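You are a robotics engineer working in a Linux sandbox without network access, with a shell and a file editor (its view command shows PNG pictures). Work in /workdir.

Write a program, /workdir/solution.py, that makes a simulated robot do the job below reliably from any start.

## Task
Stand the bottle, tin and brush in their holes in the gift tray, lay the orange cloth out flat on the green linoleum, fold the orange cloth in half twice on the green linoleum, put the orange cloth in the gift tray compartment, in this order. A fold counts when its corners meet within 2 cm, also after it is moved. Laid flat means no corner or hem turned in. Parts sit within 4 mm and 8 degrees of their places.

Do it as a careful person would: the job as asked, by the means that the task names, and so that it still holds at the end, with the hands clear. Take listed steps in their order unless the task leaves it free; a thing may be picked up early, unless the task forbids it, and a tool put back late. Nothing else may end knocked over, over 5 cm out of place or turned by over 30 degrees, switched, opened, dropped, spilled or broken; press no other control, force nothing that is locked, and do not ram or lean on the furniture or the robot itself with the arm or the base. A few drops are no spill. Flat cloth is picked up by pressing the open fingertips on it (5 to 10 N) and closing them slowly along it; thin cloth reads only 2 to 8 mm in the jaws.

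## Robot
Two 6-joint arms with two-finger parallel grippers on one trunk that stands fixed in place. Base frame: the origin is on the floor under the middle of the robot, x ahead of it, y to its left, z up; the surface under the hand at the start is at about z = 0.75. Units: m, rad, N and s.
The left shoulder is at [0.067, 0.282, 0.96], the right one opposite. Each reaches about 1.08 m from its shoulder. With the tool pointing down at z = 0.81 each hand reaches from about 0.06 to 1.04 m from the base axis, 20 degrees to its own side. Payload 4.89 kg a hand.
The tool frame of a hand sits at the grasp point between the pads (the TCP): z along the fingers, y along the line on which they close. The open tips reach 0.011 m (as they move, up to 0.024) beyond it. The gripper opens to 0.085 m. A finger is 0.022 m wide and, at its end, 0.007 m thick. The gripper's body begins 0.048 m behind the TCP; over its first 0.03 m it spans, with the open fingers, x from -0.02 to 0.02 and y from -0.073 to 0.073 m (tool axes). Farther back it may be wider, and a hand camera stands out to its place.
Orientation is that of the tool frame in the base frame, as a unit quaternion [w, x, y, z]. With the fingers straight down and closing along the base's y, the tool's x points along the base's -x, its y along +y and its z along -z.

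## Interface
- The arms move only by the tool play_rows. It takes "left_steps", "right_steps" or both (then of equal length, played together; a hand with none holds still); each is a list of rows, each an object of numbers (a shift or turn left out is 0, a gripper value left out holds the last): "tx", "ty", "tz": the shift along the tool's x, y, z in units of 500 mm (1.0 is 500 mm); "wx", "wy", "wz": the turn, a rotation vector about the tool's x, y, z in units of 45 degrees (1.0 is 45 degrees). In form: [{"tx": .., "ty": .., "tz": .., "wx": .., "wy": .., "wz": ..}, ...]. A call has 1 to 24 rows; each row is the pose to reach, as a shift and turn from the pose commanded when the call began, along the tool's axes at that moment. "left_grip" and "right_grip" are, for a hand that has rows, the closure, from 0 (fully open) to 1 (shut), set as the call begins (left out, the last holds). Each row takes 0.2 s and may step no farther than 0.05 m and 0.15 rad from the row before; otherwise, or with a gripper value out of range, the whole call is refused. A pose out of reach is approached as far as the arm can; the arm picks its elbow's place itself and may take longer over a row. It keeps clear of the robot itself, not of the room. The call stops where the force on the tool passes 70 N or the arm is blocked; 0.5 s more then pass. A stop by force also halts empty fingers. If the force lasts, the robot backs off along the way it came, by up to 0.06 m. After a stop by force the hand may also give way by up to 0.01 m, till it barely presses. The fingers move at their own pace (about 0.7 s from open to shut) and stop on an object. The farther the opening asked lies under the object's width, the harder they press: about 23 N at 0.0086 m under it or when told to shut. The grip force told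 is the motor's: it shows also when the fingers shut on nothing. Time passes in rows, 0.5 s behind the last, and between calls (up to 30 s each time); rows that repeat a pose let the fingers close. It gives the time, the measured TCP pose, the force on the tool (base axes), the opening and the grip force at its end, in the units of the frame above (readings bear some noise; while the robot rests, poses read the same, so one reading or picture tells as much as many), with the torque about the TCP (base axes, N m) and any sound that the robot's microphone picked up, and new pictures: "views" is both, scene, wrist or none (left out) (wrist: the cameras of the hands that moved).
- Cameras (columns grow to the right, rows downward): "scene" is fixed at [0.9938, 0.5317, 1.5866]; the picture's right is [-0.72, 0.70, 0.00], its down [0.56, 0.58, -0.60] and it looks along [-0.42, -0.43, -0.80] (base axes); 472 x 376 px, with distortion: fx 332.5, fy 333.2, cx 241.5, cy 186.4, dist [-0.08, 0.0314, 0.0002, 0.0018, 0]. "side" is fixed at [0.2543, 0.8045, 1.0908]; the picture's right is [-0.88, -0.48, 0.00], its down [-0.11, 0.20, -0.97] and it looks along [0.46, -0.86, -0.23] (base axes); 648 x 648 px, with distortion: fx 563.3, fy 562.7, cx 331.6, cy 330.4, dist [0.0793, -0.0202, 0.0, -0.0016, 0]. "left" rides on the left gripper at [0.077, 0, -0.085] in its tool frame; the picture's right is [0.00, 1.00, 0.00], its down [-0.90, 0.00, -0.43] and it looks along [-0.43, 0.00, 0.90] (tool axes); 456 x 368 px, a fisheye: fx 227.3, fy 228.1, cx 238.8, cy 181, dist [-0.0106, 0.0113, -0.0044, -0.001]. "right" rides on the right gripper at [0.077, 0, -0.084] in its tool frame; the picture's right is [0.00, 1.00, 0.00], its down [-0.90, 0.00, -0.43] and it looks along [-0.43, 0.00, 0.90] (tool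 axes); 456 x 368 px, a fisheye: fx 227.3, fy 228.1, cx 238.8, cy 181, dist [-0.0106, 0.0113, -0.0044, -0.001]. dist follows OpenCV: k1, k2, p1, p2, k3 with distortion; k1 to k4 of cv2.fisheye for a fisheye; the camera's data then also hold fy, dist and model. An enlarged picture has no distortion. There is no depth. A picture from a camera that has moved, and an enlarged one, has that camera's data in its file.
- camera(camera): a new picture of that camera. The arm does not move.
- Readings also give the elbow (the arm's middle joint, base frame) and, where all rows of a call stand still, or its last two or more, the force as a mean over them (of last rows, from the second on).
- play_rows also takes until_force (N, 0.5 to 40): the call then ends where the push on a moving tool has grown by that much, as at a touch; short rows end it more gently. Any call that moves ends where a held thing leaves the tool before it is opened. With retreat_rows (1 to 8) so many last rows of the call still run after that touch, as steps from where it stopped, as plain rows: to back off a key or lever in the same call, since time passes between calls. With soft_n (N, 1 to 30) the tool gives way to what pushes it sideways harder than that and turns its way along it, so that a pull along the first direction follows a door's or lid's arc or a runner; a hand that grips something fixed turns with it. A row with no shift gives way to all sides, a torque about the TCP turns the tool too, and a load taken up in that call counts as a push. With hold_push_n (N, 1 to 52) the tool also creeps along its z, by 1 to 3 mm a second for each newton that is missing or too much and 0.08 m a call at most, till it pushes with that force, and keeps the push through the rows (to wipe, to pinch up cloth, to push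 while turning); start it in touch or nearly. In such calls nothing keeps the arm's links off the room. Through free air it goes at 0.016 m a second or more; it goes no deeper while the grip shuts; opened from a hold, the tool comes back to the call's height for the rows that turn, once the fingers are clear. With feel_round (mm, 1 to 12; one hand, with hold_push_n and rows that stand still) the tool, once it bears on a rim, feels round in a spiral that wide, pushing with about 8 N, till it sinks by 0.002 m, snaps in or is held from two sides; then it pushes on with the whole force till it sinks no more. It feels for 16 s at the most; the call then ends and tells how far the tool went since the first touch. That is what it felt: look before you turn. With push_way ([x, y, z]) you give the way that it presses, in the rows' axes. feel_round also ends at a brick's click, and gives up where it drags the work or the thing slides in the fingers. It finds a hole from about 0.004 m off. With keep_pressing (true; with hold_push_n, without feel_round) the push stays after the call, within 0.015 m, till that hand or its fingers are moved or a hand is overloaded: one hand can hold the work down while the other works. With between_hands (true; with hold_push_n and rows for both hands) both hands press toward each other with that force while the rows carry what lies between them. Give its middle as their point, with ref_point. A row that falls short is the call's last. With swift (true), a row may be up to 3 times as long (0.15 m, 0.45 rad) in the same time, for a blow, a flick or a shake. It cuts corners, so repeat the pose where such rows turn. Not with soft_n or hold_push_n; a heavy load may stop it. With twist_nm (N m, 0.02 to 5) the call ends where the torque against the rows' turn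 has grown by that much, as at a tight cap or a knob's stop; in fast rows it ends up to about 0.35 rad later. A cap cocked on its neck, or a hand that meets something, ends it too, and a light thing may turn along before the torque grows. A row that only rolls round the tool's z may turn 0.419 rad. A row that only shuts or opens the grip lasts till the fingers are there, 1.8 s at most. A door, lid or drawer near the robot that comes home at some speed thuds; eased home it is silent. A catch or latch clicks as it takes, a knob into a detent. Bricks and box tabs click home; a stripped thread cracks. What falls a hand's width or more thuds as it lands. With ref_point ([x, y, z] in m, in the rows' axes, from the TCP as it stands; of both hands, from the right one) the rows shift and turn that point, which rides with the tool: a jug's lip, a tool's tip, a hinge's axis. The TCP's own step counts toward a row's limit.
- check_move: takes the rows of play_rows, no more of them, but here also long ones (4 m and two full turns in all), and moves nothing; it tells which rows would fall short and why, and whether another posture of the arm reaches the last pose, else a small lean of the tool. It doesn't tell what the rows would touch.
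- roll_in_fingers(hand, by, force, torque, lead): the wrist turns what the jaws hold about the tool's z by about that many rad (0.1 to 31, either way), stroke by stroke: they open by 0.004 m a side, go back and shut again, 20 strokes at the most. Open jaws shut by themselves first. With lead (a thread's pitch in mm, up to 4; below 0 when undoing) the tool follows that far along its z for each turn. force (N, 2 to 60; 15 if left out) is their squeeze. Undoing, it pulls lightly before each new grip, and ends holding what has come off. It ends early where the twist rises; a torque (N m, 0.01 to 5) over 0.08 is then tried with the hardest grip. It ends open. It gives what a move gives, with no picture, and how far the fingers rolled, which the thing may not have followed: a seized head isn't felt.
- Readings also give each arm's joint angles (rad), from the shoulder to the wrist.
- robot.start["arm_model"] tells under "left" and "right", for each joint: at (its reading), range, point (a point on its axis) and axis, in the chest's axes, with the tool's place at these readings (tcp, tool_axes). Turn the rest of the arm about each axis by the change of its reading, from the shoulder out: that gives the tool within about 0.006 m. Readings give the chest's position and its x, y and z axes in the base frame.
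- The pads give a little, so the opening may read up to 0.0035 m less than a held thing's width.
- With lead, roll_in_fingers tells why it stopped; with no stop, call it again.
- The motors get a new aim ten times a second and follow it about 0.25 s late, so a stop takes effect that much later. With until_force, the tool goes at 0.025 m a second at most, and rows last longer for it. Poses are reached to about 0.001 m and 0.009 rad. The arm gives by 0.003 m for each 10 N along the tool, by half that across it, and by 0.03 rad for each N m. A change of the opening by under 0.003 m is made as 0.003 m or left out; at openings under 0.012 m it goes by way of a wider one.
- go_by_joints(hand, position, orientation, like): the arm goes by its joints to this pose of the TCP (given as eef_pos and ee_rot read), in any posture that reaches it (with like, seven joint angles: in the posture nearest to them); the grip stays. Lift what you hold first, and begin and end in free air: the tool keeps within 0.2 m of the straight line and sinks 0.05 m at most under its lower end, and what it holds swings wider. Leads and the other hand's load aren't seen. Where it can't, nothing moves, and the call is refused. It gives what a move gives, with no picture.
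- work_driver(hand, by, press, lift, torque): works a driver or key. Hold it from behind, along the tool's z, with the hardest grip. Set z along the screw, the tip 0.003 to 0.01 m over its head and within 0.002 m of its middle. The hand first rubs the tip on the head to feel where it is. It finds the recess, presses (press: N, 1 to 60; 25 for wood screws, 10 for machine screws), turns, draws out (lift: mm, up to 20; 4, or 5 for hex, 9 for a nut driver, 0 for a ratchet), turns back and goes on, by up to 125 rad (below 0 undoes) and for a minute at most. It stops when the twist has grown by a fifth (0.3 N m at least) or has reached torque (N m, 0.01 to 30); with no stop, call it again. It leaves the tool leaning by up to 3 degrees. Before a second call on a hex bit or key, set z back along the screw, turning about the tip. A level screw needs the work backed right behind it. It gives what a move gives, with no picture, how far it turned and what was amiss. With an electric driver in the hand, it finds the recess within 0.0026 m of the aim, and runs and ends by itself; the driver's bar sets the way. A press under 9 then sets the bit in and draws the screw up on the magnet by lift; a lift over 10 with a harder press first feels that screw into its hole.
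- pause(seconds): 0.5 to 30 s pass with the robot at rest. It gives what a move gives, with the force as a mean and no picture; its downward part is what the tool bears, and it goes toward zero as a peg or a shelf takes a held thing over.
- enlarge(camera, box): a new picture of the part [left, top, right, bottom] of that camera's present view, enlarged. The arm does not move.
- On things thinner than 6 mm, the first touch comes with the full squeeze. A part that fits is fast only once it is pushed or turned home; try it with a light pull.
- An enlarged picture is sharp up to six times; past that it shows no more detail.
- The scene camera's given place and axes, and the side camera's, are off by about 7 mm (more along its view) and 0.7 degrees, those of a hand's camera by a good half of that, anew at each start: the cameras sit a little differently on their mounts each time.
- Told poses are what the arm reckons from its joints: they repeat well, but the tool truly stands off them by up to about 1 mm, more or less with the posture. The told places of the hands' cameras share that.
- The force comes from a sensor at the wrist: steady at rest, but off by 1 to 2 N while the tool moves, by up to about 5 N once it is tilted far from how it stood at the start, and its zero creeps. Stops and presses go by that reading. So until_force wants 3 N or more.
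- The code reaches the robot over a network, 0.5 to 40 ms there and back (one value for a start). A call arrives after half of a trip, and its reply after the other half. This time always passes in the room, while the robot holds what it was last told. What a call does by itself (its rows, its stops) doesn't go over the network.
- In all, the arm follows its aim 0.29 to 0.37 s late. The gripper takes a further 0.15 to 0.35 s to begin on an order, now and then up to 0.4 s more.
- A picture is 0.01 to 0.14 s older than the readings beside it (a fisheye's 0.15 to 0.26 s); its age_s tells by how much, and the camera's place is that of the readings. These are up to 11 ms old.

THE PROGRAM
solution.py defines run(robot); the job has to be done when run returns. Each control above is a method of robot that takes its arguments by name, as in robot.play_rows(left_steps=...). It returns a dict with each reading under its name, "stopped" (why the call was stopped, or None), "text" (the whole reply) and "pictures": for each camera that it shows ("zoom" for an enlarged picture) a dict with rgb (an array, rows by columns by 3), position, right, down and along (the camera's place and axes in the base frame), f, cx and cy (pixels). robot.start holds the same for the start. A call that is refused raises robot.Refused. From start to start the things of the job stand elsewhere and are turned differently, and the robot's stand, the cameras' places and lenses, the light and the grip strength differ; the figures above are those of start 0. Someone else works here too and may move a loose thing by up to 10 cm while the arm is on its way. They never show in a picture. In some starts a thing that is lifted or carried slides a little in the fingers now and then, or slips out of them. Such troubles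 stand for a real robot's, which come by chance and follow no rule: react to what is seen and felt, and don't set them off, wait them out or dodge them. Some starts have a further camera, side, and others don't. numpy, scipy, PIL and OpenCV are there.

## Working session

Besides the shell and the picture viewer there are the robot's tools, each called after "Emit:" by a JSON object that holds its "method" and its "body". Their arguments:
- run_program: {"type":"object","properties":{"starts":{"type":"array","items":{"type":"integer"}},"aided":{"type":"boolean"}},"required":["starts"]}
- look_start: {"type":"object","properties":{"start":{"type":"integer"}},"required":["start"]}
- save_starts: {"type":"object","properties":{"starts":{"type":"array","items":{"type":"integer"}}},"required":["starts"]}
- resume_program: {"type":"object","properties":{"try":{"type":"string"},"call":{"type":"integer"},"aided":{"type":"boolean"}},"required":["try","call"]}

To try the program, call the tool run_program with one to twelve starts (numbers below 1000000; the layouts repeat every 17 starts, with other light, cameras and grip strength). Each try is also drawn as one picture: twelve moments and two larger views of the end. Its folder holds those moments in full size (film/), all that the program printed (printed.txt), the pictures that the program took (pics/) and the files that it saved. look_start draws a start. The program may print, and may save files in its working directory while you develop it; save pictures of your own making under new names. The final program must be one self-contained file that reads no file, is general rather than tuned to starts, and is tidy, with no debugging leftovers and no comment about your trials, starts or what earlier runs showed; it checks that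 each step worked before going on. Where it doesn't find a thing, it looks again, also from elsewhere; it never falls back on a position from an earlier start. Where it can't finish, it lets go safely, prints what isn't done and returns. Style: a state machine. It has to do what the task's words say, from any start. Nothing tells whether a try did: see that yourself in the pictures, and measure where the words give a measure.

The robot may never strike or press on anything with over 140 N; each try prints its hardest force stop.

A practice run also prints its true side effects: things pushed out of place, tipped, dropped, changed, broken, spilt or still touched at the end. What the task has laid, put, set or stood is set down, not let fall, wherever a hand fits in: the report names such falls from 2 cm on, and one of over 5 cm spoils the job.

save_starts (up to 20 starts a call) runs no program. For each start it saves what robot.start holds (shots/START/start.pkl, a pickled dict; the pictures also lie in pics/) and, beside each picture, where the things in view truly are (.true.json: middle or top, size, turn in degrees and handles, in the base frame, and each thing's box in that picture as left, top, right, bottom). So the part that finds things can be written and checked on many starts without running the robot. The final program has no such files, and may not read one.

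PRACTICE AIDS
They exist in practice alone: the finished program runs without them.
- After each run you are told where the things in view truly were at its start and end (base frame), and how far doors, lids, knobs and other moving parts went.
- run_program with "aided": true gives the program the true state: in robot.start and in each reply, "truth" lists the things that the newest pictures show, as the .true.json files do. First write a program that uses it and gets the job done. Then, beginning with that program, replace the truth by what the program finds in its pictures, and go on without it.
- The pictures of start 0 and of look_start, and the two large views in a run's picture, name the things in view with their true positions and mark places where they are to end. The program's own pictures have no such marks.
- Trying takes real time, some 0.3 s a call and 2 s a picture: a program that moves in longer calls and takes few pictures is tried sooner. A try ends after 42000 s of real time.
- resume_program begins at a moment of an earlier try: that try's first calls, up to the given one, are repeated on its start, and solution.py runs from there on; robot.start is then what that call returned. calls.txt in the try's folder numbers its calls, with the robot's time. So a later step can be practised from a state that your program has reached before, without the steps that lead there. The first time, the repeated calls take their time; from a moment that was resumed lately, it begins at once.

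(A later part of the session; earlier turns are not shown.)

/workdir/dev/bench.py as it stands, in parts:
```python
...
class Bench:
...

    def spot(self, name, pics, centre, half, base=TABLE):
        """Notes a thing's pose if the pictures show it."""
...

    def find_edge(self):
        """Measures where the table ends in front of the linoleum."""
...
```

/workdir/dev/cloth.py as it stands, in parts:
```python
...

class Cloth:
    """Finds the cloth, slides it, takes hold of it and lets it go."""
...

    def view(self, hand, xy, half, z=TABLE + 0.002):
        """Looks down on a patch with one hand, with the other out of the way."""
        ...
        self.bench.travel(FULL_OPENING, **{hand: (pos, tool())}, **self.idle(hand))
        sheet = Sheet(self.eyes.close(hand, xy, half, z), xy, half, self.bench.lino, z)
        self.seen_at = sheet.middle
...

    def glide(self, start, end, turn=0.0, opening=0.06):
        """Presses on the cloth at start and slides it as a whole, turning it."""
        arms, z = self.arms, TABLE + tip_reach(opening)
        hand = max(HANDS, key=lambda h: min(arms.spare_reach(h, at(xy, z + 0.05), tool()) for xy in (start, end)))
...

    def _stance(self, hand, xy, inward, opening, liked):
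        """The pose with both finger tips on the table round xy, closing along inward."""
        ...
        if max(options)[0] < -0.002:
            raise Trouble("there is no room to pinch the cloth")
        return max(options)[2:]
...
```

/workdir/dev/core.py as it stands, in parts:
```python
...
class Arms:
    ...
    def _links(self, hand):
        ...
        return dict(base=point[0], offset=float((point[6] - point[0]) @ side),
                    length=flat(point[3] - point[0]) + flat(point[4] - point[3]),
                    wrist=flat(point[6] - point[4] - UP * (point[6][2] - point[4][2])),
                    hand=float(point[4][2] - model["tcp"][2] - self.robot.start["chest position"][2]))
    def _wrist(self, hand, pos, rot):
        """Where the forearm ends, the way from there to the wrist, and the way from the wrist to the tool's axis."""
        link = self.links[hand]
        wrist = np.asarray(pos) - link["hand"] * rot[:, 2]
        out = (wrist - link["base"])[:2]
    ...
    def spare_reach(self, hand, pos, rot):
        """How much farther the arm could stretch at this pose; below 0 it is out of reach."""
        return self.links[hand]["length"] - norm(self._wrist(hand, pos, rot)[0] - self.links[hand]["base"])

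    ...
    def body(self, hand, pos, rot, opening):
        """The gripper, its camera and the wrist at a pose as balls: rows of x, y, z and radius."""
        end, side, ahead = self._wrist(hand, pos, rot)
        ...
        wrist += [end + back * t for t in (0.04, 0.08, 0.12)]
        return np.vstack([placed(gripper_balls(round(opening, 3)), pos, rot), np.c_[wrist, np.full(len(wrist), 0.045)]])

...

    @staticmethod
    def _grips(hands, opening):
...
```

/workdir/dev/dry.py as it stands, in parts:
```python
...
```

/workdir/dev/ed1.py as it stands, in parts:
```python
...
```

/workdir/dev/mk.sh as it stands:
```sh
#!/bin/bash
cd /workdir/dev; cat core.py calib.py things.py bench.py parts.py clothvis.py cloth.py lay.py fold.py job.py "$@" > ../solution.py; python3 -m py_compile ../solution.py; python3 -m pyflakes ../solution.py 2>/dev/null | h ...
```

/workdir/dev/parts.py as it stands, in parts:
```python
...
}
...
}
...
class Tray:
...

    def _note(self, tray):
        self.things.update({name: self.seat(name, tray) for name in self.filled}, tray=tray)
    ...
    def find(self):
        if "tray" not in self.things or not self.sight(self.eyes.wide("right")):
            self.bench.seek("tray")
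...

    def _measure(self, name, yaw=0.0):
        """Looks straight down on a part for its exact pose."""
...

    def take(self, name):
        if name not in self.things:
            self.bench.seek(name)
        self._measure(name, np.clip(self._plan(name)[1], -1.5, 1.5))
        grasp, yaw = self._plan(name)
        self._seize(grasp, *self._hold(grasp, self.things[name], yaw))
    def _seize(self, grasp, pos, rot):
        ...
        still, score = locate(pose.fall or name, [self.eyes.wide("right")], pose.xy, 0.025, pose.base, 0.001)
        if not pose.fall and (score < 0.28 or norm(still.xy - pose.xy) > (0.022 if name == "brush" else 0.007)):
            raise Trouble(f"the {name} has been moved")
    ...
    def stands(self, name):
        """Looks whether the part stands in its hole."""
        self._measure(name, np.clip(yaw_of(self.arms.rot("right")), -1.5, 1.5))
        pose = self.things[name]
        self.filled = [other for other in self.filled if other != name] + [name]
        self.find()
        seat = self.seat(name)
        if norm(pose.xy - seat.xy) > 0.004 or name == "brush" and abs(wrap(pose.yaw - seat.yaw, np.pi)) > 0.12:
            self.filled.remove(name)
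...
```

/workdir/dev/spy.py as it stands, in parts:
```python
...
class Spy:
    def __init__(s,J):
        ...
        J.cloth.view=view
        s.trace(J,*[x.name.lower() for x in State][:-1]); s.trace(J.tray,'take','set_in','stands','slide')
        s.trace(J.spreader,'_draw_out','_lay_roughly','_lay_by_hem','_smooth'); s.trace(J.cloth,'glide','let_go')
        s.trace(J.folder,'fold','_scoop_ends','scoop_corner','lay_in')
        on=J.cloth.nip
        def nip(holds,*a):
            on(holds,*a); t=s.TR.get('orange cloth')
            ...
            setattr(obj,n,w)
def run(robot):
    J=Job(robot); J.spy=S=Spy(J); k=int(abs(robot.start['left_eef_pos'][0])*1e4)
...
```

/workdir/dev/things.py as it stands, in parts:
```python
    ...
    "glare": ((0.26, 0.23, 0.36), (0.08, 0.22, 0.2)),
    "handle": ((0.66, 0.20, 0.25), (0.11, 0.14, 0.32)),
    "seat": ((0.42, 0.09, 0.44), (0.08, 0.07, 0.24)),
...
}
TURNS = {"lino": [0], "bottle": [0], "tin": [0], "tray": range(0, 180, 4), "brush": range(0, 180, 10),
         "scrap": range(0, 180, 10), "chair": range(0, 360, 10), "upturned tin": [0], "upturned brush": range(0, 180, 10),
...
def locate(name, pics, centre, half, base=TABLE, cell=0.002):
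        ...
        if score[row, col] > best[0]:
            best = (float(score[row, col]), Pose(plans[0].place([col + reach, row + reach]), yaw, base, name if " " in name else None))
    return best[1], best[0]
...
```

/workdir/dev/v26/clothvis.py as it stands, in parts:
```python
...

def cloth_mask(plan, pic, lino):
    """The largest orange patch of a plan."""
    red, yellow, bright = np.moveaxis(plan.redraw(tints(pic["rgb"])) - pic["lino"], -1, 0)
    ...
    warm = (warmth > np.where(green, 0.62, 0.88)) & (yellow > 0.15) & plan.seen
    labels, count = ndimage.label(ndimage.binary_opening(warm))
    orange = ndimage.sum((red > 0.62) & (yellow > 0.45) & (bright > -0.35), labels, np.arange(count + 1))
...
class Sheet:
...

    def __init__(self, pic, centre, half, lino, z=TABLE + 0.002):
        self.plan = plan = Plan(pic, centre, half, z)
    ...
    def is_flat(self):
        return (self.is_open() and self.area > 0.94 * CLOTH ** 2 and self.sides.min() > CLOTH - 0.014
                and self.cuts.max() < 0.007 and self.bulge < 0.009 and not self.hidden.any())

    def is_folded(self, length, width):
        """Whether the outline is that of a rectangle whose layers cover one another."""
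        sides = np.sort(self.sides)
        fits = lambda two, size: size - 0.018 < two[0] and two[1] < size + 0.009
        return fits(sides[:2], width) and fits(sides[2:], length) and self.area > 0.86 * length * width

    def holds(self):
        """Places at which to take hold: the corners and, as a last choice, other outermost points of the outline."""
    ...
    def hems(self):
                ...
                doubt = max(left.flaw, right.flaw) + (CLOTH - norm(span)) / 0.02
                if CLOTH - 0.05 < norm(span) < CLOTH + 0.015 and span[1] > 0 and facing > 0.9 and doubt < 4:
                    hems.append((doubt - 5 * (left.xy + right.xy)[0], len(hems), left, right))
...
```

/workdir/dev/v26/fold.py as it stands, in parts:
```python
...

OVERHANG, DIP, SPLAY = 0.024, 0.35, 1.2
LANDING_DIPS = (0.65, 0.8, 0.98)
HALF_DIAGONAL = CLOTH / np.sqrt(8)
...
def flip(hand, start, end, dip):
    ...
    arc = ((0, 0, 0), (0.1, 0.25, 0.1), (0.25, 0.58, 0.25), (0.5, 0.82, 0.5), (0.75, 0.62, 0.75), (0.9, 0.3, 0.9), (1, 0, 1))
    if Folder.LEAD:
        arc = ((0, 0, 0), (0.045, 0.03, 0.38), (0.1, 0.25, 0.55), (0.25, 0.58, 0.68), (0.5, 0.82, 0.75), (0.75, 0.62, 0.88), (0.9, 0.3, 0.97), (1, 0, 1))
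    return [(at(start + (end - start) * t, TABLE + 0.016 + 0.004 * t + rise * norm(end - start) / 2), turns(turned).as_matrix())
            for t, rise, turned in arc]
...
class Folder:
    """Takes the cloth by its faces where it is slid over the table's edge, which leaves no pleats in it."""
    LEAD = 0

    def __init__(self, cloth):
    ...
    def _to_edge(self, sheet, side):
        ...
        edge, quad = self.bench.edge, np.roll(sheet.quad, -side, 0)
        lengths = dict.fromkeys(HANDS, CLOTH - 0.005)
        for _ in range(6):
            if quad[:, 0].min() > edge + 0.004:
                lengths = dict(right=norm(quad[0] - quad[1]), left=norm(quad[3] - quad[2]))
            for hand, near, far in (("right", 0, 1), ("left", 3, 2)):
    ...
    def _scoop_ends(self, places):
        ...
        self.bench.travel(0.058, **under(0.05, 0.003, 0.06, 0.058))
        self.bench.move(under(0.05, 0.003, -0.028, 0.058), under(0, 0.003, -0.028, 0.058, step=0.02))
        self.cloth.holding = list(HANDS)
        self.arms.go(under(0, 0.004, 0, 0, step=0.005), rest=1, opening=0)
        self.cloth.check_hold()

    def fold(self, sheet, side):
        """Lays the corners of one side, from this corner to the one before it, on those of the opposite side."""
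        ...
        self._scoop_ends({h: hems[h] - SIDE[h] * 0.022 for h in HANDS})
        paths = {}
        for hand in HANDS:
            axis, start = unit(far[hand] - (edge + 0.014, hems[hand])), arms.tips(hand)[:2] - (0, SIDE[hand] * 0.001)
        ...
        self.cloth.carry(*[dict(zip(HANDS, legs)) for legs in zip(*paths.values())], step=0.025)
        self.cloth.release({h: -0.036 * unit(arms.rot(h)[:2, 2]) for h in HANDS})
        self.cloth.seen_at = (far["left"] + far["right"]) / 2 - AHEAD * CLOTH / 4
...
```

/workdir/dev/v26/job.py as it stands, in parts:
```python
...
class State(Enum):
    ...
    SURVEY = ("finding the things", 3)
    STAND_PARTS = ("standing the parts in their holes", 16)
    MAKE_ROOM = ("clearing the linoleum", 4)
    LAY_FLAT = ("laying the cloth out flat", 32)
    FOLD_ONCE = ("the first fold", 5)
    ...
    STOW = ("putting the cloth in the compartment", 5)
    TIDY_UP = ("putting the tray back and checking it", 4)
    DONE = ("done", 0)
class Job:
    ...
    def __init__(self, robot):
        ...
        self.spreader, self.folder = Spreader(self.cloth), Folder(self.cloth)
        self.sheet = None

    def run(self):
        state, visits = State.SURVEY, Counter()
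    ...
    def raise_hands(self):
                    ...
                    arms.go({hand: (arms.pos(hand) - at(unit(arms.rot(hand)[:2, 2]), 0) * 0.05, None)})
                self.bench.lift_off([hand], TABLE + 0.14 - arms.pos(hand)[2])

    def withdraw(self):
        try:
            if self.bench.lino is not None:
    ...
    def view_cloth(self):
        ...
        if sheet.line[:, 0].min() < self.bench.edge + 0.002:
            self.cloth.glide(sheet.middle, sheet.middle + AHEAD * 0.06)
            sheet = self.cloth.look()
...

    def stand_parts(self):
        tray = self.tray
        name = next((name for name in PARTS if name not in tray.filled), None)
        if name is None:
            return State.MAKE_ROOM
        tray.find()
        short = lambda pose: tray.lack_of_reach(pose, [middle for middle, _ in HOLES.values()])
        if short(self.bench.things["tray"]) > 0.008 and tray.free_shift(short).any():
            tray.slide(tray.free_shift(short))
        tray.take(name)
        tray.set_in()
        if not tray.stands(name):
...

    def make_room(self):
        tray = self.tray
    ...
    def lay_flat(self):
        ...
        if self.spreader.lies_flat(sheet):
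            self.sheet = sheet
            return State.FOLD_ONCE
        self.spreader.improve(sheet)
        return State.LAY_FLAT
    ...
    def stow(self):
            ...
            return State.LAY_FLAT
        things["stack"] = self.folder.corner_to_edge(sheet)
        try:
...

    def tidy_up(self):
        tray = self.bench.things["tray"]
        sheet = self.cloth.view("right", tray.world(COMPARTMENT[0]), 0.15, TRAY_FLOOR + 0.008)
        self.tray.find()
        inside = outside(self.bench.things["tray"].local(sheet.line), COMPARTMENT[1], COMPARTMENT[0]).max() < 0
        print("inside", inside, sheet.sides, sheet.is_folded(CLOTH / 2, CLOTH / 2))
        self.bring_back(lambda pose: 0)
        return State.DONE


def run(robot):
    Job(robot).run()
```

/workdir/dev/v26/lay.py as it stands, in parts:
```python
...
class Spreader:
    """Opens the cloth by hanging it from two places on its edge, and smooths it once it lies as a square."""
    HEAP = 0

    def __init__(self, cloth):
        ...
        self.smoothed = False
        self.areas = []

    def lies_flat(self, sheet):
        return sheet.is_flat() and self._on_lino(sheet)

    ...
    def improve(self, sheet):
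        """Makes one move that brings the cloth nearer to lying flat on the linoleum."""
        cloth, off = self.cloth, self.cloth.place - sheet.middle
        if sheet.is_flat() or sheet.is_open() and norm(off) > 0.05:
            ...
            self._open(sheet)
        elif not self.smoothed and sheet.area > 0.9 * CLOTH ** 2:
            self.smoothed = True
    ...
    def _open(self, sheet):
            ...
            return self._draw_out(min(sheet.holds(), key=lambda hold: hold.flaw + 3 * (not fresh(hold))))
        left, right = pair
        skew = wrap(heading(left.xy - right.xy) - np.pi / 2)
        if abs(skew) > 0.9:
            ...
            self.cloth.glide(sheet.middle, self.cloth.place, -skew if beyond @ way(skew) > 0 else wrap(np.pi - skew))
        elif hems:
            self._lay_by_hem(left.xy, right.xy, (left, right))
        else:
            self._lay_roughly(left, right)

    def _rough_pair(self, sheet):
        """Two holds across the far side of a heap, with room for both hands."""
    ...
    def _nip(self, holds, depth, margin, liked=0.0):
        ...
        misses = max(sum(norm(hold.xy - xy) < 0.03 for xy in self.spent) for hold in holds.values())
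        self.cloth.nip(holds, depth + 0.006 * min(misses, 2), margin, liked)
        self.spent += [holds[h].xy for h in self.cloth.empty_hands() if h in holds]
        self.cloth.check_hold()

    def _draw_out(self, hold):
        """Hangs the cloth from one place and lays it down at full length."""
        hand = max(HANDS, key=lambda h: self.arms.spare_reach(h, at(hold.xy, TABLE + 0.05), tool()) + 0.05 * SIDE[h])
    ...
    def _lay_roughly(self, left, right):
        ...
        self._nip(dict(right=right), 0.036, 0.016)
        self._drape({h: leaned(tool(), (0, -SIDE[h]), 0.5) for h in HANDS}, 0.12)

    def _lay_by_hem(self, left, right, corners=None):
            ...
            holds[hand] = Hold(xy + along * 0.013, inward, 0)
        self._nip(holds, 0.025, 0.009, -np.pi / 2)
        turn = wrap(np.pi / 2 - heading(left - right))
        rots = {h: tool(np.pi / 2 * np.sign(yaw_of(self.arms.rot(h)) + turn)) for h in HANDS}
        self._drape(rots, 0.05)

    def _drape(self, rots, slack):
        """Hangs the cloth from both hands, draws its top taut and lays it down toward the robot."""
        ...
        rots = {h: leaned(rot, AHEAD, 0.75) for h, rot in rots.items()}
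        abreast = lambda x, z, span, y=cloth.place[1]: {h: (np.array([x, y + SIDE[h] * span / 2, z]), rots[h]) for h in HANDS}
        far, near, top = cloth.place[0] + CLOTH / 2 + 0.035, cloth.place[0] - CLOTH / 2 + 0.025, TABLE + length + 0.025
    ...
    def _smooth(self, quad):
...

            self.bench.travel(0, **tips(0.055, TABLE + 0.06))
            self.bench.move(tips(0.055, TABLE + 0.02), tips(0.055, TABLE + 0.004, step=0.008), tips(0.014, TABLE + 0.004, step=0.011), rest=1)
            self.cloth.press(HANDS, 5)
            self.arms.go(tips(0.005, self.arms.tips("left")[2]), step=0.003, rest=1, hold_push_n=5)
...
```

```bash
cd /workdir/dev; export PYTHONPATH=$PYTHONPATH:/workdir/dev:/workdir; cat > e4.py <<'E'
from ed1 import sub
def cut(f,a,b,new):
    s=open(f).read(); assert s.count(a)==1,(f,a); i=s.index(a); j=s.index(b,i) if b else len(s); open(f,'w').write(s[:i]+new+s[j:])
sub('things.py','"handle": ((0.66, 0.20, 0.25), (0.11, 0.14, 0.32))','"handle": ((0.675, 0.19, 0.33), (0.11, 0.14, 0.38))')
sub('things.py',', yaw, base, name if " " in name else None))',', yaw, base))')
sub('things.py','''TURNS = {''','''FALLS = {"bottle": ["lying bottle"], "tin": ["lying tin", "upturned tin"], "brush": ["lying brush", "upturned brush"]}
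TURNS = {''')
# forearm
sub('core.py','''                    length=flat(point[3] - point[0]) + flat(point[4] - point[3]),
''','''                    upper=flat(point[3] - point[0]), fore=flat(point[4] - point[3]),
''')
sub('core.py','''        return self.links[hand]["length"] - norm(self._wrist(hand, pos, rot)[0] - self.links[hand]["base"])''',
'''        link = self.links[hand]
        return link["upper"] + link["fore"] - norm(self._wrist(hand, pos, rot)[0] - link["base"])''')
cut('core.py','''        """The gripper, its camera and the wrist at a pose''','''        return np.vstack([placed(gripper_balls''','''        """The gripper, its camera, the wrist and the forearm at a pose as balls: rows of x, y, z and radius."""
        link, (end, side, ahead) = self.links[hand], self._wrist(hand, pos, rot)
        span = link["base"] - end
        bend = np.arccos(min(1, (link["fore"] ** 2 + span @ span - link["upper"] ** 2) / (2 * link["fore"] * norm(span))))
        back = spin(unit(np.cross(span, UP)) * bend) @ unit(span)
        wrist = [end + side * t for t in np.arange(-0.2, 1.2, 0.15)] + [end + side + ahead / 2]
        wrist += [end + back * t for t in np.arange(0.04, 0.3, 0.04)]
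''')
# spot / seek
cut('bench.py','    def spot(self','    def find_edge','''    def spot(self, name, pics, centre, half, base=TABLE, least=0.4):
        """Notes a thing's pose, standing or fallen, if the pictures show it."""
        if name == "tray":
            pose, _ = locate(name, pics, centre, half, cell=0.005)
            pose, score = max((fit_edges(name, pic, Pose(pose.xy, pose.yaw + flip), (0.015, 0.007, 0.003))
                               for pic in pics for flip in (0, np.pi)), key=lambda fit: fit[1])
        else:
            off_table = max(0, self.lino[0] - LINO - 0.02 - centre[0] + np.ravel(half)[0]) * AHEAD / 2
            field = (centre + off_table, np.maximum(half - off_table, 0.01), base, 0.001 if np.max(half) < 0.05 else 0.002)
            pose, score = locate(name, pics, *field)
            for fall in FALLS[name] * (score < 0.7):
                fallen, fit = locate(fall, pics, *field)
                if fit > max(score + 0.05, 0.5):
                    pose, score = Pose(fallen.xy, fallen.yaw, base, fall), fit - 0.05
        if score > least:
            self.things[name] = pose
        return score > least

    def seek(self, name, views=1):
        """Looks for a thing from one place after another, beginning where it was last seen; from so many at least."""
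        places = [self.on_lino(x, y) for x, y in ((-0.08, -0.3), (0.1, -0.2), (-0.08, -0.1), (0.08, -0.45), (-0.1, -0.5), (0, 0.1))]
        if name in self.things:
            places.insert(0, self.things[name].xy - (0.04, 0))
        pics = []
        for xy in places:
            self.travel(FULL_OPENING, right=self.overhead("right", xy, 1.14), left=self.parked("left"))
            pics.append(self.eyes.wide("right"))
            if len(pics) >= views and self.spot(name, pics[-views:], np.mean(places[len(pics) - views:len(pics)], 0), 0.25):
                return
        raise Trouble(f"the {name} is not to be seen")

''')
cut('parts.py','    def _measure(','    @staticmethod','''    def measure(self, name):
        """Looks straight down on a part for its exact pose."""
        bench = self.bench
        if name not in self.things:
            bench.seek(name)
        for misses in range(5):
            guess, top = self.things[name], PARTS[name]["height"]
            guess.base = self._level(name, guess.xy)
            yaw = yaw_of(self.arms.rot("right")) if guess.fall or guess.base != TABLE else self._plan(name)[1]
            bench.travel(FULL_OPENING, right=bench.overhead("right", guess.xy, guess.base + top + 0.18, np.clip(yaw, -1.5, 1.5)))
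            pic = self.eyes.close("right", guess.xy, 0.075 if guess.fall else 0.055, guess.base + top)
            if bench.spot(name, [pic], guess.xy, 0.025, guess.base, 0.3):
                pose, score = self.things[name], 1
                if not pose.fall:
                    pose, score = fit_edges(name, pic, pose, (0.003, 0.0015))
                self.things[name] = pose
                if score > 0.42 and self._level(name, pose.xy) == guess.base and norm(pose.xy - guess.xy) < 0.022:
                    return pose
                if misses < 2:
                    continue
            if misses > 1 or not bench.spot(name, [self.eyes.wide("right")], guess.xy, 0.15):
                bench.seek(name, 3 if misses > 1 else 1)
        raise Trouble(f"the {name} does not show clearly")

''')
cut('parts.py','    def take(self','        grasp, yaw = self._plan','''    def take(self, name):
''')
sub('parts.py','''        if not pose.fall and (score < 0.28 or norm(still.xy - pose.xy) > (0.022 if name == "brush" else 0.007)):''',
'''        if score < 0.26 or norm(still.xy - pose.xy) > (0.022 if name == "brush" or pose.fall else 0.007):''')
sub('parts.py','''        self._measure(name, np.clip(yaw_of(self.arms.rot("right")), -1.5, 1.5))
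        pose = self.things[name]
''','''        pose = self.measure(name)
''')
sub('parts.py','if norm(pose.xy - seat.xy) > 0.004 or name','if pose.fall or norm(pose.xy - seat.xy) > 0.004 or name')
sub('parts.py','''        if "tray" not in self.things or not''','''        if "tray" not in self.things or not''')
# ---- cloth vision
cut('clothvis.py','def cloth_mask','    labels, count','''def cloth_mask(plan, pic, lino, tray):
    """The largest orange patch of a plan; on the linoleum a paler tint will do than over the wooden tray."""
    red, yellow, bright = np.moveaxis(plan.redraw(tints(pic["rgb"])) - pic["lino"], -1, 0)
    on_lino = outside(plan.xy, (LINO, LINO), lino) < -0.004
    oak = np.minimum(*(outside(tray.local(plan.crossings(z)), TRAY_HALF) for z in (TABLE, TRAY_TOP))) < 0.008
    least = np.where(oak, np.where(bright > -0.05, 0.88, 1.25), np.where(on_lino, 0.62, 0.88))
    warm = (red + yellow > least) & (yellow > 0.15) & plan.seen
''')
sub('clothvis.py','centre, half, lino, z=TABLE + 0.002):','centre, half, z, lino, tray):')
sub('clothvis.py','cloth_mask(plan, pic, lino)\n','cloth_mask(plan, pic, lino, tray)\n')
sub('clothvis.py','self.cuts.max() < 0.007','self.cuts.max() < 0.009')
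sub('clothvis.py','''    def is_folded(self, length, width):''','''    def is_folded(self, length, width, play=0.0):''')
sub('clothvis.py','size - 0.018 < two[0] and two[1] < size + 0.009','size - 0.018 - play < two[0] and two[1] < size + 0.009 + play')
sub('clothvis.py','self.area > 0.86 * length * width','self.area > 0.86 * (length - play) * (width - play)')
sub('clothvis.py','and span[1] > 0 and','and span[1] > 0.6 * norm(span) and')
sub('clothvis.py','''    def holds(self):''','''    def corner_near(self, xy, out):
        """The place of a corner near xy whose hems run along x and y and face the ways that the signs of out give."""
        along = np.roll(self.line, -4, 0) - np.roll(self.line, 4, 0)
        outward, corner = -across(along.T).T / 0.008 * out, np.array(xy)
        for reach in (0.08, 0.045):
            near = ~self.hidden & (np.linalg.norm(self.line - corner, axis=1) < reach)
            for axis in (0, 1):
                hem = self.line[near & (outward[:, axis] > 0.88), axis]
                if len(hem) > 12:
                    corner[axis] = np.median(hem)
        return corner

    def holds(self):''')
# ---- cloth handling
sub('cloth.py','''    def view(self''','''    def read(self, pic, xy, half, z=TABLE + 0.002):
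        return Sheet(pic, xy, half, z, self.bench.lino, self.bench.things["tray"])

    def view(self''')
sub('cloth.py','Sheet(self.eyes.close(hand, xy, half, z), xy, half, self.bench.lino, z)','self.read(self.eyes.close(hand, xy, half, z), xy, half, z)')
sub('cloth.py','turn=0.0, opening=0.06):','turn=0.0, opening=0.06, level=TABLE):')
sub('cloth.py','self.arms, TABLE + tip_reach(opening)','self.arms, level + tip_reach(opening)')
sub('cloth.py','''    def _stance(''','''    def shove(self, sheet, shift):
        """Slides the cloth by this much, pressing as near to its middle as there is room; off the tray it is lifted."""
        depth = ndimage.distance_transform_edt(sheet.mask)[::10, ::10]

        def room(xy):
            balls = placed(gripper_balls(0.03), *by_tips(at(xy, TABLE), tool()))
            return min(clearance(balls, self.bench.things), xy[0] - self.bench.edge - 0.02, 0.01)

        start = max(sheet.plan.xy[::10, ::10][depth > min(15, 0.7 * depth.max())], key=lambda xy: room(xy) - 0.03 * norm(xy - sheet.middle))
        if room(start) < 0 and self.on_tray(sheet):
            return self._fetch(sheet.middle)
        self.glide(start, start + shift, opening=0.03)

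    def on_tray(self, sheet):
        return outside(self.bench.things["tray"].local(sheet.middle), TRAY_HALF) < 0

    def _fetch(self, near):
        """Pinches the cloth up out of the compartment, well away from its walls, and lays it on the linoleum."""
        arms, tray = self.arms, self.bench.things["tray"]
        xy = tray.world(COMPARTMENT[0] + np.clip(tray.local(near) - COMPARTMENT[0], -0.04, 0.04))
        self.bench.travel(0.07, right=(at(xy, TRAY_TOP + 0.07), tool()), **self.idle("right"))
        arms.go(dict(right=(at(xy, TRAY_FLOOR + 0.02), None)), step=0.01, until_force=6)
        for opening in (0.07, 0.05, 0.035, 0.02, 0):
            arms.grip(["right"], opening, 2, hold_push_n=7)
        self.holding = ["right"]
        self.bench.lift_off(["right"], 0.27)
        self.check_hold()
        self.let_go()

    def _stance(''')
sub('cloth.py','raise Trouble("there is no room to pinch the cloth")','raise NoRoom(xy)')
sub('cloth.py','''class Cloth:''','''class NoRoom(Trouble):
    def __init__(self, xy):
        super().__init__("there is no room to pinch the cloth")
        self.xy = xy


class Cloth:''')
# ---- lay
sub('lay.py','    HEAP = 0\n','')
sub('lay.py','''        self.areas = []

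    def lies''','''        self.areas = []
        self.cramped = None

    def lies''')
cut('lay.py','''        cloth, off = self.cloth''','''        elif not self.smoothed''','''        cloth, off, cramped, self.cramped = self.cloth, self.cloth.place - sheet.middle, self.cramped, None
        if sheet.is_open():
            self.areas = []
        if sheet.is_flat() or sheet.is_open() and norm(off) > 0.05:
            cloth.glide(sheet.middle, cloth.place, wrap(-heading(sheet.quad[1] - sheet.quad[0]), np.pi / 2))
        elif norm(off - (0, 0.02)) > 0.09:
            cloth.shove(sheet, off - (0, 0.03))
            self.spent = []
        elif cramped is not None:
            cloth.shove(sheet, 0.045 * unit(cloth.place - cramped))
        elif not sheet.is_open():
            self._open(sheet)
''')
cut('lay.py','''        left, right = pair
''','''    def _rough_pair''','''        if hems:
            self._lay_by_hem(pair[0].xy, pair[1].xy, pair)
        else:
            self._lay_roughly(*pair)

''')
sub('lay.py','''        self.cloth.nip(holds, depth + 0.006 * min(misses, 2), margin, liked)
''','''        try:
            self.cloth.nip(holds, depth + 0.006 * min(misses, 2), margin, liked)
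        except NoRoom as trouble:
            self.cramped = trouble.xy
            raise
''')
sub('lay.py','0.5) for h in HANDS}, 0.12)','0.5) for h in HANDS}, 0.12, self.cloth.place[1] + 0.025)')
sub('lay.py','self._nip(holds, 0.025, 0.009','self._nip(holds, 0.03, 0.009')
sub('lay.py','self._drape(rots, 0.05)','self._drape(rots, 0.05, self.cloth.place[1])')
sub('lay.py','def _drape(self, rots, slack):','def _drape(self, rots, slack, y):')
sub('lay.py','lambda x, z, span, y=cloth.place[1]:','lambda x, z, span:')
sub('lay.py','self.bench.travel(0, **tips(0.055, TABLE + 0.06))','self.bench.travel(0.008, **tips(0.059, TABLE + 0.06))')
sub('lay.py','tips(0.055, TABLE + 0.02), tips(0.055, TABLE + 0.004, step=0.008), tips(0.014,','tips(0.059, TABLE + 0.02), tips(0.059, TABLE + 0.004, step=0.008), tips(0.018,')
sub('lay.py','tips(0.005, self.arms','tips(0.009, self.arms')
# ---- fold
sub('fold.py','OVERHANG, DIP, SPLAY = 0.024, 0.35, 1.2\n','OVERHANG, DIP, SPLAY = 0.026, 0.35, 1.2\nSLACK = 0.007  # Cloth that lies loose is this much shorter than cloth that is drawn out.\n')
cut('fold.py','    if Folder.LEAD:','    return [(at(start','')
sub('fold.py','    LEAD = 0\n','')
sub('fold.py','dict.fromkeys(HANDS, CLOTH - 0.005)','dict.fromkeys(HANDS, CLOTH)')
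sub('fold.py','dict(right=norm(quad[0] - quad[1]), left=norm(quad[3] - quad[2]))','dict(right=norm(quad[0] - quad[1]) + SLACK, left=norm(quad[3] - quad[2]) + SLACK)')
sub('fold.py','''        self.bench.move(under(0.05, 0.003, -0.028, 0.058), under(0, 0.003, -0.028, 0.058, step=0.02))
        self.cloth.holding = list(HANDS)
        self.arms.go(under(0, 0.004, 0, 0, step=0.005), rest=1, opening=0)
''','''        self.bench.move(under(0.05, 0.003, -0.028, 0.058))
        self.bench.move(under(0, 0.003, -0.028, 0.058, step=0.02))
        self.cloth.holding = list(HANDS)
        self.arms.go(under(0, 0.004, -0.004, 0.016, step=0.005), opening=0.016)
        self.arms.go(under(0, 0.004, 0, 0), rest=2, opening=0)
''')
cut('fold.py','        paths = {}\n','        self.cloth.release({h: -0.036','''        starts, ends = {h: arms.tips(h)[:2] - (0, SIDE[h] * 0.001) for h in HANDS}, {}
        for hand, start in starts.items():
            axis = unit(far[hand] - (edge + 0.014, hems[hand]))
            ends[hand] = start + axis * (2 * (far[hand] - start) @ axis - lengths[hand])
        self.cloth.carry(*self._flips(starts, ends)[:5], step=0.025)
        ends = {h: ends[h] + self._drift(h, far[h]) for h in HANDS}
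        stretch = max(0, norm(ends["left"] - ends["right"]) - norm(starts["left"] - starts["right"]))
        ends = {h: ends[h] - (0, SIDE[h] * stretch / 2) for h in HANDS}
        self.cloth.carry(*self._flips(starts, ends)[5:], step=0.025)
''')
sub('fold.py','''    def fold(self, sheet, side):''','''    def _flips(self, starts, ends):
        """The stops of both hands through a fold, landing as flat as there is room."""
        paths = [max((flip(h, starts[h], ends[h], dip) for dip in LANDING_DIPS),
                     key=lambda path: min(0.008, clearance(swept(path), self.bench.things))) for h in HANDS]
        return [dict(zip(HANDS, legs)) for legs in zip(*paths)]

    def _drift(self, hand, corner):
        """How far the corner that a hand is making for has been dragged."""
        out = np.array([1, SIDE[hand]])
        try:
            sheet = self.cloth.read(self.bench.eyes.wide(hand), corner - 0.02 * out, 0.06)
        except NotSeen:
            return np.zeros(2)
        return np.clip(sheet.corner_near(corner, out) - corner, -0.035, 0.02)

    def fold(self, sheet, side):''')
# ---- job
sub('job.py','''    STAND_PARTS = ("standing the parts in their holes", 16)''','''    SET_UPRIGHT = ("standing a fallen part up", 12)
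    STAND_PARTS = ("standing the parts in their holes", 30)''')
sub('job.py','("laying the cloth out flat", 32)','("laying the cloth out flat", 45)')
sub('job.py','("putting the tray back and checking it", 4)','("putting the tray back and checking it", 8)')
sub('job.py','''        self.sheet = None

    def run''','''        self.sheet, self.stowed = None, False

    def run''')
sub('job.py','''                self.bench.lift_off([hand], TABLE + 0.14 - arms.pos(hand)[2])
''','''                self.bench.lift_off([hand], TABLE + 0.14 - arms.pos(hand)[2])
            if arms.spare_reach(hand, arms.pos(hand), arms.rot(hand)) < 0.01:
                arms.go({hand: (arms.pos(hand) + at(arms.homeward(hand, arms.pos(hand)) * 0.05, 0.01), None)})
''')
sub('job.py','self.cloth.glide(sheet.middle, sheet.middle + AHEAD * 0.06)','self.cloth.shove(sheet, AHEAD * 0.06)')
cut('job.py','    def stand_parts','    def make_room','''    def set_upright(self):
        name = self.tray.next_part()
        if self.tray.measure(name).fall:
            self.tray.turn_over(name)
        return State.STAND_PARTS

    def stand_parts(self):
        tray, name = self.tray, self.tray.next_part()
        if name is None:
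            return State.TIDY_UP if self.stowed else State.MAKE_ROOM
        tray.find()
        short = lambda pose: tray.lack_of_reach(pose, [middle for middle, _ in HOLES.values()])
        if short(self.bench.things["tray"]) > 0.008 and tray.free_shift(short).any():
            tray.slide(tray.free_shift(short))
        if tray.measure(name).fall:
            return State.SET_UPRIGHT
        tray.take(name)
        tray.set_in()
        if not tray.stands(name):
            raise Trouble(f"the {name} does not stand in its hole")
        return State.STAND_PARTS

''')
sub('parts.py','''    def _note(self''','''    def next_part(self):
        return next((name for name in PARTS if name not in self.filled), None)

    def _note(self''')
sub('job.py','''        things["stack"] = self''','''        if self.cloth.on_tray(sheet):
            return State.TIDY_UP
        things["stack"] = self''')
cut('job.py','    def tidy_up','def run(robot)','''    def tidy_up(self):
        things, middle, size = self.bench.things, *COMPARTMENT
        self.bring_back(lambda pose: 0)
        try:
            sheet = self.cloth.view("right", things["tray"].world(middle), 0.15, TRAY_FLOOR + 0.008)
        except NotSeen:
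            return State.STOW
        self.tray.find()
        self.stowed = sheet.is_folded(CLOTH / 2, CLOTH / 2, 0.015) and self.cloth.on_tray(sheet)
        if not self.stowed:
            return State.STOW
        if outside(things["tray"].local(sheet.line), size, middle).max() > -0.002:
            self.cloth.glide(sheet.middle, things["tray"].world(middle), opening=0.05, level=TRAY_FLOOR)
            return State.TIDY_UP
        return State.DONE if all(self.tray.stands(name) for name in PARTS) else State.STAND_PARTS


''')
# ---- spy
sub('spy.py',"s.trace(J.tray,'take',","s.trace(J.tray,'measure','turn_over','take',")
sub('spy.py',"s.trace(J.cloth,'glide','let_go')","s.trace(J.cloth,'glide','let_go','_fetch')")
sub('spy.py',"        on=J.cloth.nip\n","""        od=J.folder._drift
        def drift(h,xy):
            s.tag='drift'; r=od(h,xy); t=s.TR.get('orange cloth'); c=np.array(t['own_corners'] if t else [[0,0,0]]); c=c[c[:,2]<.78]
            log('D #%d'%_n[0],h[0],_mm(r),'true',*[_mm(p[:2]-xy) for p in c if norm(p[:2]-xy)<.06]); return r
        J.folder._drift=drift
        on=J.cloth.nip
""")
E
python3 e4.py; cat > var.py <<'E'

def variant(J,k):
    n=Counter()
    def limit(name,most,then):
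        f=getattr(J,name)
        def g():
            n[name]+=1
            if n[name]>most: print('LIMIT',name); return then
            return f()
        setattr(J,name,g)
    limit('stand_parts',14,State.MAKE_ROOM); limit('lay_flat',12,State.DONE)
E
./mk.sh spy.py var.py; python3 dry.py | tail -20; cat t16.py
```

```text
   fit tray #224 0.54 (-4,-2) -0deg
> slide (31,-26) #224 c471 t297
   fit tray #225 0.53 (-4,-2) -0deg
   fit tray #226 0.63 (-4,-1) -0deg
   fit tray #227 0.03 (32,-20) -0deg
   loc tray #228 0.51 (-4,-2) -1deg
   fit tray #228 0.24 (-5,-1) -0deg
   fit tray #228 0.52 (-4,-2) -0deg
> make_room #228 c484 t308
   fit tray #229 0.54 (-4,-2) -0deg
> slide (31,-26) #229 c485 t308
   fit tray #230 0.52 (-4,-2) -0deg
   fit tray #231 0.60 (-4,-2) -0deg
   fit tray #232 0.03 (33,-21) -0deg
   loc tray #233 0.51 (-4,-2) -1deg
   fit tray #233 0.24 (-5,-1) -0deg
   fit tray #233 0.50 (-4,-2) -0deg
! Not done: clearing the linoleum, laying the cloth out flat, the first fold, the second fold, putting the cloth in the compartment, putting the tray back and checking it. #233
END 320.00000000000017 lo0.29 top50 z(1,1,1,1) pair(148,148) all(209,209)
e does not stand in its hole. !the bottle does not stand in its hole. !the bottle does not stand in its hole. !the bottle does not stand in its hole. !the bottle does not stand in its hole. !the bottle does not stand in its hole. !LIMIT stand_parts !ompartment, putting the tray back and checking it. lo0.29 top50 z(1,1,1,1) pair(148,148) all(209,209)
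from lib import *
from fake import Fake
def sheet(run,s,n):
    d=get(run,s,n); a=d['args']; return Sheet(d['pic'],a[1],a[2],d['lino'])
r=Fake(7); J=Job(r); B=J.bench; r.A=B.arms; B.lino=np.array([0.74,0.12]); B.edge=0.531; C=J.cloth; S=J.spreader; F=J.folder
B.things['tray']=Pose((0.73,-0.19),np.radians(-27)); J.tray.filled=list(PARTS); J.tray._note(B.things['tray'])
def T(tag): print(tag,round(r.s['time'],1),[B.arms.tips(h).round(3) for h in HANDS],C.holding)
sh=sheet('010',41,19); C.seen_at=sh.middle; S.improve(sh); T('glide')
for run,s,n in [('010',s,n) for s,n in ((34,19),(35,19),(36,17),(37,17),(38,19),(39,19),(40,19),(41,19),(42,19),(43,19),(44,17),(45,19))]:
    x=sheet(run,s,n); oc=np.array([t for t in get(run,s,n)['truth'] if t['name']=='orange cloth'][0]['own_corners'])[:,:2]
    print(s,[min((round(norm(c-h.xy)*1000),i) for i,c in enumerate(oc)) for h in S._rough_pair(x)],len(x.hems()),end='; ')
l,rr=S._rough_pair(sh); o=C.place-sh.middle
S._lay_roughly(l._replace(xy=l.xy+o),rr._replace(xy=rr.xy+o)); T('rough')
S._draw_out(l._replace(xy=l.xy+o)); T('draw')
sh=sheet('010',41,28); C.seen_at=sh.middle; S.improve(sh); T('smooth'); S.improve(sh); T('hem')
S._lay_by_hem(*[c.xy for c in sh.hems()[0]],sh.hems()[0]); T('hem2')
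import glob
print([os.path.basename(f) for f in sorted(glob.glob('../runs/024_start41/d*closel.pkl'))])
L=[sheet('024',41,int(os.path.basename(f)[1:4])) for f in sorted(glob.glob('../runs/024_start41/d*closel.pkl'))]
for x in L: print(x.quad.round(3).tolist(),x.sides,x.area/CLOTH**2,x.is_flat(),x.is_folded(CLOTH,CLOTH/2),x.is_folded(CLOTH/2,CLOTH/2))
F._to_edge=lambda s,k:(s,dict(left=.275,right=.275))
F.fold(L[1],0); T('fold')
C.view=lambda *a:L[-1]
try: F.corner_to_edge(L[-1])
except Trouble as e: print(e)
F.scoop_corner(0.17); T('scoop'); F.lay_in(); T('in')
C.holding=['left','right']; r.s['left_width']=r.s['right_width']=0.003; B.arms.last=dict(r.s); J.let_go(); T('letgo')
B.things['tin']=Pose((0.6,-0.38)); J.tray.filled=['bottle']; B.things['brush']=Pose((0.62,-0.45)); J.tray._measure=lambda *a:None
import lib; lib.locate=lambda n,p,xy,*a:(Pose(xy),1)
for n in ('tin','brush'):
    t0=time.time(); J.tray.take(n); J.tray.sight=lambda p:True; B.eyes.close=lambda *a:None
    og=B.move
    def mv(*st,**k): print([s['right'][0].round(3).tolist() for s in st]); og(*st,**k)
    B.move=mv
    J.tray.set_in(); B.move=og; J.tray.filled.append(n); T(n+' %.1f'%(time.time()-t0))
B.things['tin']=Pose((0.6,-0.38)); J.tray.filled=['bottle']; J.tray.take('tin'); B.spot=lambda *a:False; t0=time.time(); J.tray.let_go(); T('put %.1f'%(time.time()-t0))
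J.tray.find=lambda:None; J.tray.slide(np.array([0.05,0.03])); T('slide')
```

```bash
cd /workdir/dev; export PYTHONPATH=$PYTHONPATH:/workdir/dev:/workdir; cat > e5.py <<'E'
from ed1 import sub
sub('job.py','''        tray = self.tray
        tray.find()
        needed = self.folder.needed_room()
        fault = lambda pose: max(0, -clearance(needed, tray.solids(pose))) + 0.3 * tray.lack_of_reach(pose, [COMPARTMENT[0]])
        shift = tray.free_shift(fault)
        if fault(self.bench.things["tray"]) < 0.005 or norm(shift) < 0.015:
            return State.LAY_FLAT
        tray.slide(shift)
        return State.MAKE_ROOM
''','''        tray, needed = self.tray, self.folder.needed_room()
        fault = lambda pose: max(0, -clearance(needed, tray.solids(pose))) + 0.3 * tray.lack_of_reach(pose, [COMPARTMENT[0]])
        tray.find()
        for _ in range(2):
            shift = tray.free_shift(fault)
            if fault(self.bench.things["tray"]) > 0.005 and norm(shift) > 0.015:
                tray.slide(shift)
        return State.LAY_FLAT
''')
sub('job.py','("clearing the linoleum", 4)','("clearing the linoleum", 8)')
sub('job.py','''            self.sheet = sheet
            return State.LAY_FLAT
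        if self.cloth.on_tray''','''            return State.MAKE_ROOM
        if self.cloth.on_tray''')
E
python3 e5.py; cat > t16.py <<'E'
from lib import *
from fake import Fake
def sheet(run,s,n):
    d=get(run,s,n); a=d['args']; t=[x for x in d['truth'] if x['name']=='oak gift tray'][0]
    return Sheet(d['pic'],a[1],a[2],TABLE+.002,d['lino'],Pose(t['centre'],np.radians(t['yaw'])))
if __name__=='__main__':
  r=Fake(7); J=Job(r); B=J.bench; r.A=B.arms; B.lino=np.array([0.74,0.12]); B.edge=0.531; C=J.cloth; S=J.spreader; F=J.folder
  B.eyes.tint={h:np.array([-.3,.1,5]) for h in HANDS}
  B.things['tray']=Pose((0.73,-0.19),np.radians(-27)); J.tray.filled=list(PARTS); J.tray._note(B.things['tray'])
  def T(tag): print(tag,round(r.s['time'],1),[B.arms.tips(h).round(3) for h in HANDS],C.holding)
  sh=sheet('010',41,19); C.seen_at=sh.middle; S.improve(sh); T('glide')
  l,rr=S._rough_pair(sh); o=C.place-sh.middle
  S._lay_roughly(l._replace(xy=l.xy+o),rr._replace(xy=rr.xy+o)); T('rough')
  S._draw_out(l._replace(xy=l.xy+o)); T('draw')
  sh=sheet('010',41,28); C.seen_at=sh.middle; S.improve(sh); T('smooth'); S.improve(sh); T('hem')
  S._lay_by_hem(*[c.xy for c in sh.hems()[0]],sh.hems()[0]); T('hem2')
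  L=[sheet('024',41,int(os.path.basename(f)[1:4])) for f in sorted(glob.glob('../runs/024_start41/d*closel.pkl'))]
  print([(L[0].corner_near(L[0].quad[k]+(.015,-.008),np.array(o))-L[0].quad[k]) for k,o in((1,(1,-1)),(2,(1,1)))])
  F._to_edge=lambda s,k:(s,dict(left=.275,right=.275))
  F.fold(L[1],0); T('fold')
  ov=C.view; C.view=lambda *a:L[-1]
  try: F.corner_to_edge(L[-1])
  except Trouble as e: print(e)
  F.scoop_corner(0.17); T('scoop'); F.lay_in(); T('in')
  C._fetch(np.array([.73,-.19])); T('fetch')
  J.tray.find=lambda:None; J.tray.stands=lambda n:True; print(J.tidy_up()); C.on_tray=lambda s:True; print(J.tidy_up())
  C.holding=['left','right']; r.s['left_width']=r.s['right_width']=0.003; B.arms.last=dict(r.s); J.let_go(); T('letgo')
  import lib; lib.locate=lambda n,p,xy,*a:(Pose(xy),1); J.tray.filled=['bottle']; B.things['tin']=Pose((0.6,-0.38))
  for f in FALLEN:
    n=f.split()[1]; B.things[n]=Pose((0.62,-0.45),1.0,TABLE,f); t0=time.time(); J.tray.turn_over(n); T(f+' %.1f'%(time.time()-t0)); B.things.pop(n)
  B.things['tin']=Pose((0.6,-0.38)); B.things['brush']=Pose((0.62,-0.45))
  for n in ('tin','brush'):
    t0=time.time(); J.tray.take(n); J.tray.sight=lambda p:True; B.eyes.close=lambda *a:None
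    J.tray.set_in(); J.tray.filled.append(n); T(n+' %.1f'%(time.time()-t0))
  B.things['tin']=Pose((0.6,-0.38)); J.tray.filled=['bottle']; J.tray.take('tin'); B.spot=lambda *a:False; t0=time.time(); J.tray.let_go(); T('put %.1f'%(time.time()-t0))
  J.tray.slide(np.array([0.05,0.03])); T('slide')
  print(B.arms.body('right',np.array([.85,-.5,.8]),tool(),.05)[-8:])
E
python3 t16.py; cat > t41.py <<'E'
from t16 import *
for s in range(51,63):
  o=[]
  for l in open(f'../runs/026_start{s}/log.txt'):
    if l.startswith('V #'):
        n=int(l.split()[1][1:]); lo=float(re.search(r'lo([\d.]+)',l)[1]); a=float(re.search(r' a([\d.]+)',l)[1])
        x=sheet('026',s,n); b=x.area/CLOTH**2
        if abs(a-b)>.015: o.append('#%d true %.2f old %.2f new %.2f'%(n,lo,a,b))
  print(s,*o,sep='; ')
E
python3 t41.py
```

```text
glide 13.2 [array([0.71, 0.12, 0.83]), array([ 0.54, -0.18,  1.03])] []
rough 45.8 [array([0.56, 0.29, 0.85]), array([0.56, 0.07, 0.85])] []
draw 61.8 [array([0.67, 0.29, 0.88]), array([ 0.54, -0.18,  1.03])] []
smooth 70.2 [array([0.71, 0.16, 0.83]), array([ 0.54, -0.18,  1.03])] []
hem 78.6 [array([0.71, 0.16, 0.83]), array([ 0.54, -0.18,  1.03])] []
hem2 97.8 [array([0.56, 0.3 , 0.85]), array([0.56, 0.02, 0.85])] []
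[array([0., 0.]), array([-0.,  0.])]
fold 113.6 [array([0.78, 0.28, 0.85]), array([ 0.78, -0.02,  0.85])] []
the folded cloth does not turn
scoop 164.9 [array([0.54, 0.54, 1.04]), array([0.53, 0.17, 0.75])] ['right']
in 177.3 [array([0.54, 0.54, 1.04]), array([ 0.72, -0.07,  0.87])] []
fetch 195.3 [array([0.54, 0.54, 1.03]), array([0.67, 0.04, 0.88])] []
State.STOW
State.TIDY_UP
letgo 212.2 [array([0.53, 0.51, 0.88]), array([ 0.73, -0.19,  0.88])] []
lying bottle 1.4 223.6 [array([0.53, 0.51, 0.88]), array([ 0.62, -0.47,  0.86])] []
lying tin 1.2 235.4 [array([0.53, 0.51, 0.88]), array([ 0.62, -0.45,  0.8 ])] []
lying brush 1.0 246.0 [array([0.53, 0.51, 0.88]), array([ 0.61, -0.46,  0.81])] []
upturned tin 1.1 257.2 [array([0.53, 0.51, 0.88]), array([ 0.62, -0.45,  0.8 ])] []
upturned brush 0.8 268.8 [array([0.53, 0.51, 0.88]), array([ 0.62, -0.45,  0.81])] []
tin 0.7 279.8 [array([0.53, 0.51, 0.88]), array([ 0.68, -0.28,  0.82])] []
brush 0.7 290.2 [array([0.53, 0.51, 0.88]), array([ 0.74, -0.31,  0.82])] []
put 0.4 298.0 [array([0.53, 0.51, 0.88]), array([ 0.63, -0.38,  0.8 ])] []
slide 306.2 [array([0.54, 0.54, 1.04]), array([ 0.89, -0.07,  0.85])] []
[[ 0.8  -0.49  1.04  0.04]
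 [ 0.68 -0.59  1.06  0.04]
 [ 0.65 -0.58  1.08  0.04]
 [ 0.62 -0.57  1.1   0.04]
 [ 0.58 -0.56  1.12  0.04]
 [ 0.55 -0.55  1.13  0.04]
 [ 0.51 -0.55  1.15  0.04]
 [ 0.48 -0.54  1.17  0.04]]
51; #105 true 0.28 old 0.25 new 0.27
52
53; #76 true 0.75 old 0.72 new 0.74
54; #59 true 0.95 old 0.94 new 0.92
55
56; #63 true 0.88 old 0.88 new 0.85; #64 true 0.93 old 0.92 new 0.90; #84 true 0.78 old 0.78 new 0.75; #85 true 0.78 old 0.78 new 0.76; #86 true 0.78 old 0.78 new 0.75
57
58
59; #63 true 0.27 old 0.25 new 0.26
60; #77 true 0.26 old 0.25 new 0.26
61; #89 true 0.26 old 0.25 new 0.27
62; #97 true 0.27 old 0.25 new 0.26
```

```bash
cd /workdir/dev; export PYTHONPATH=$PYTHONPATH:/workdir/dev:/workdir; ./mk.sh spy.py var.py; python3 dry.py | tail -4 | cut -c1-150
```

```text
> glide (742,416) (709,129) #245 c603 t468
! LIMIT lay_flat #245
END 482.9000000000013 lo0.29 top50 z(1,1,1,1) pair(148,148) all(209,209)
es not stand in its hole. !the bottle does not stand in its hole. !the bottle does not stand in its hole. !the bottle does not stand in its hole. !the
```

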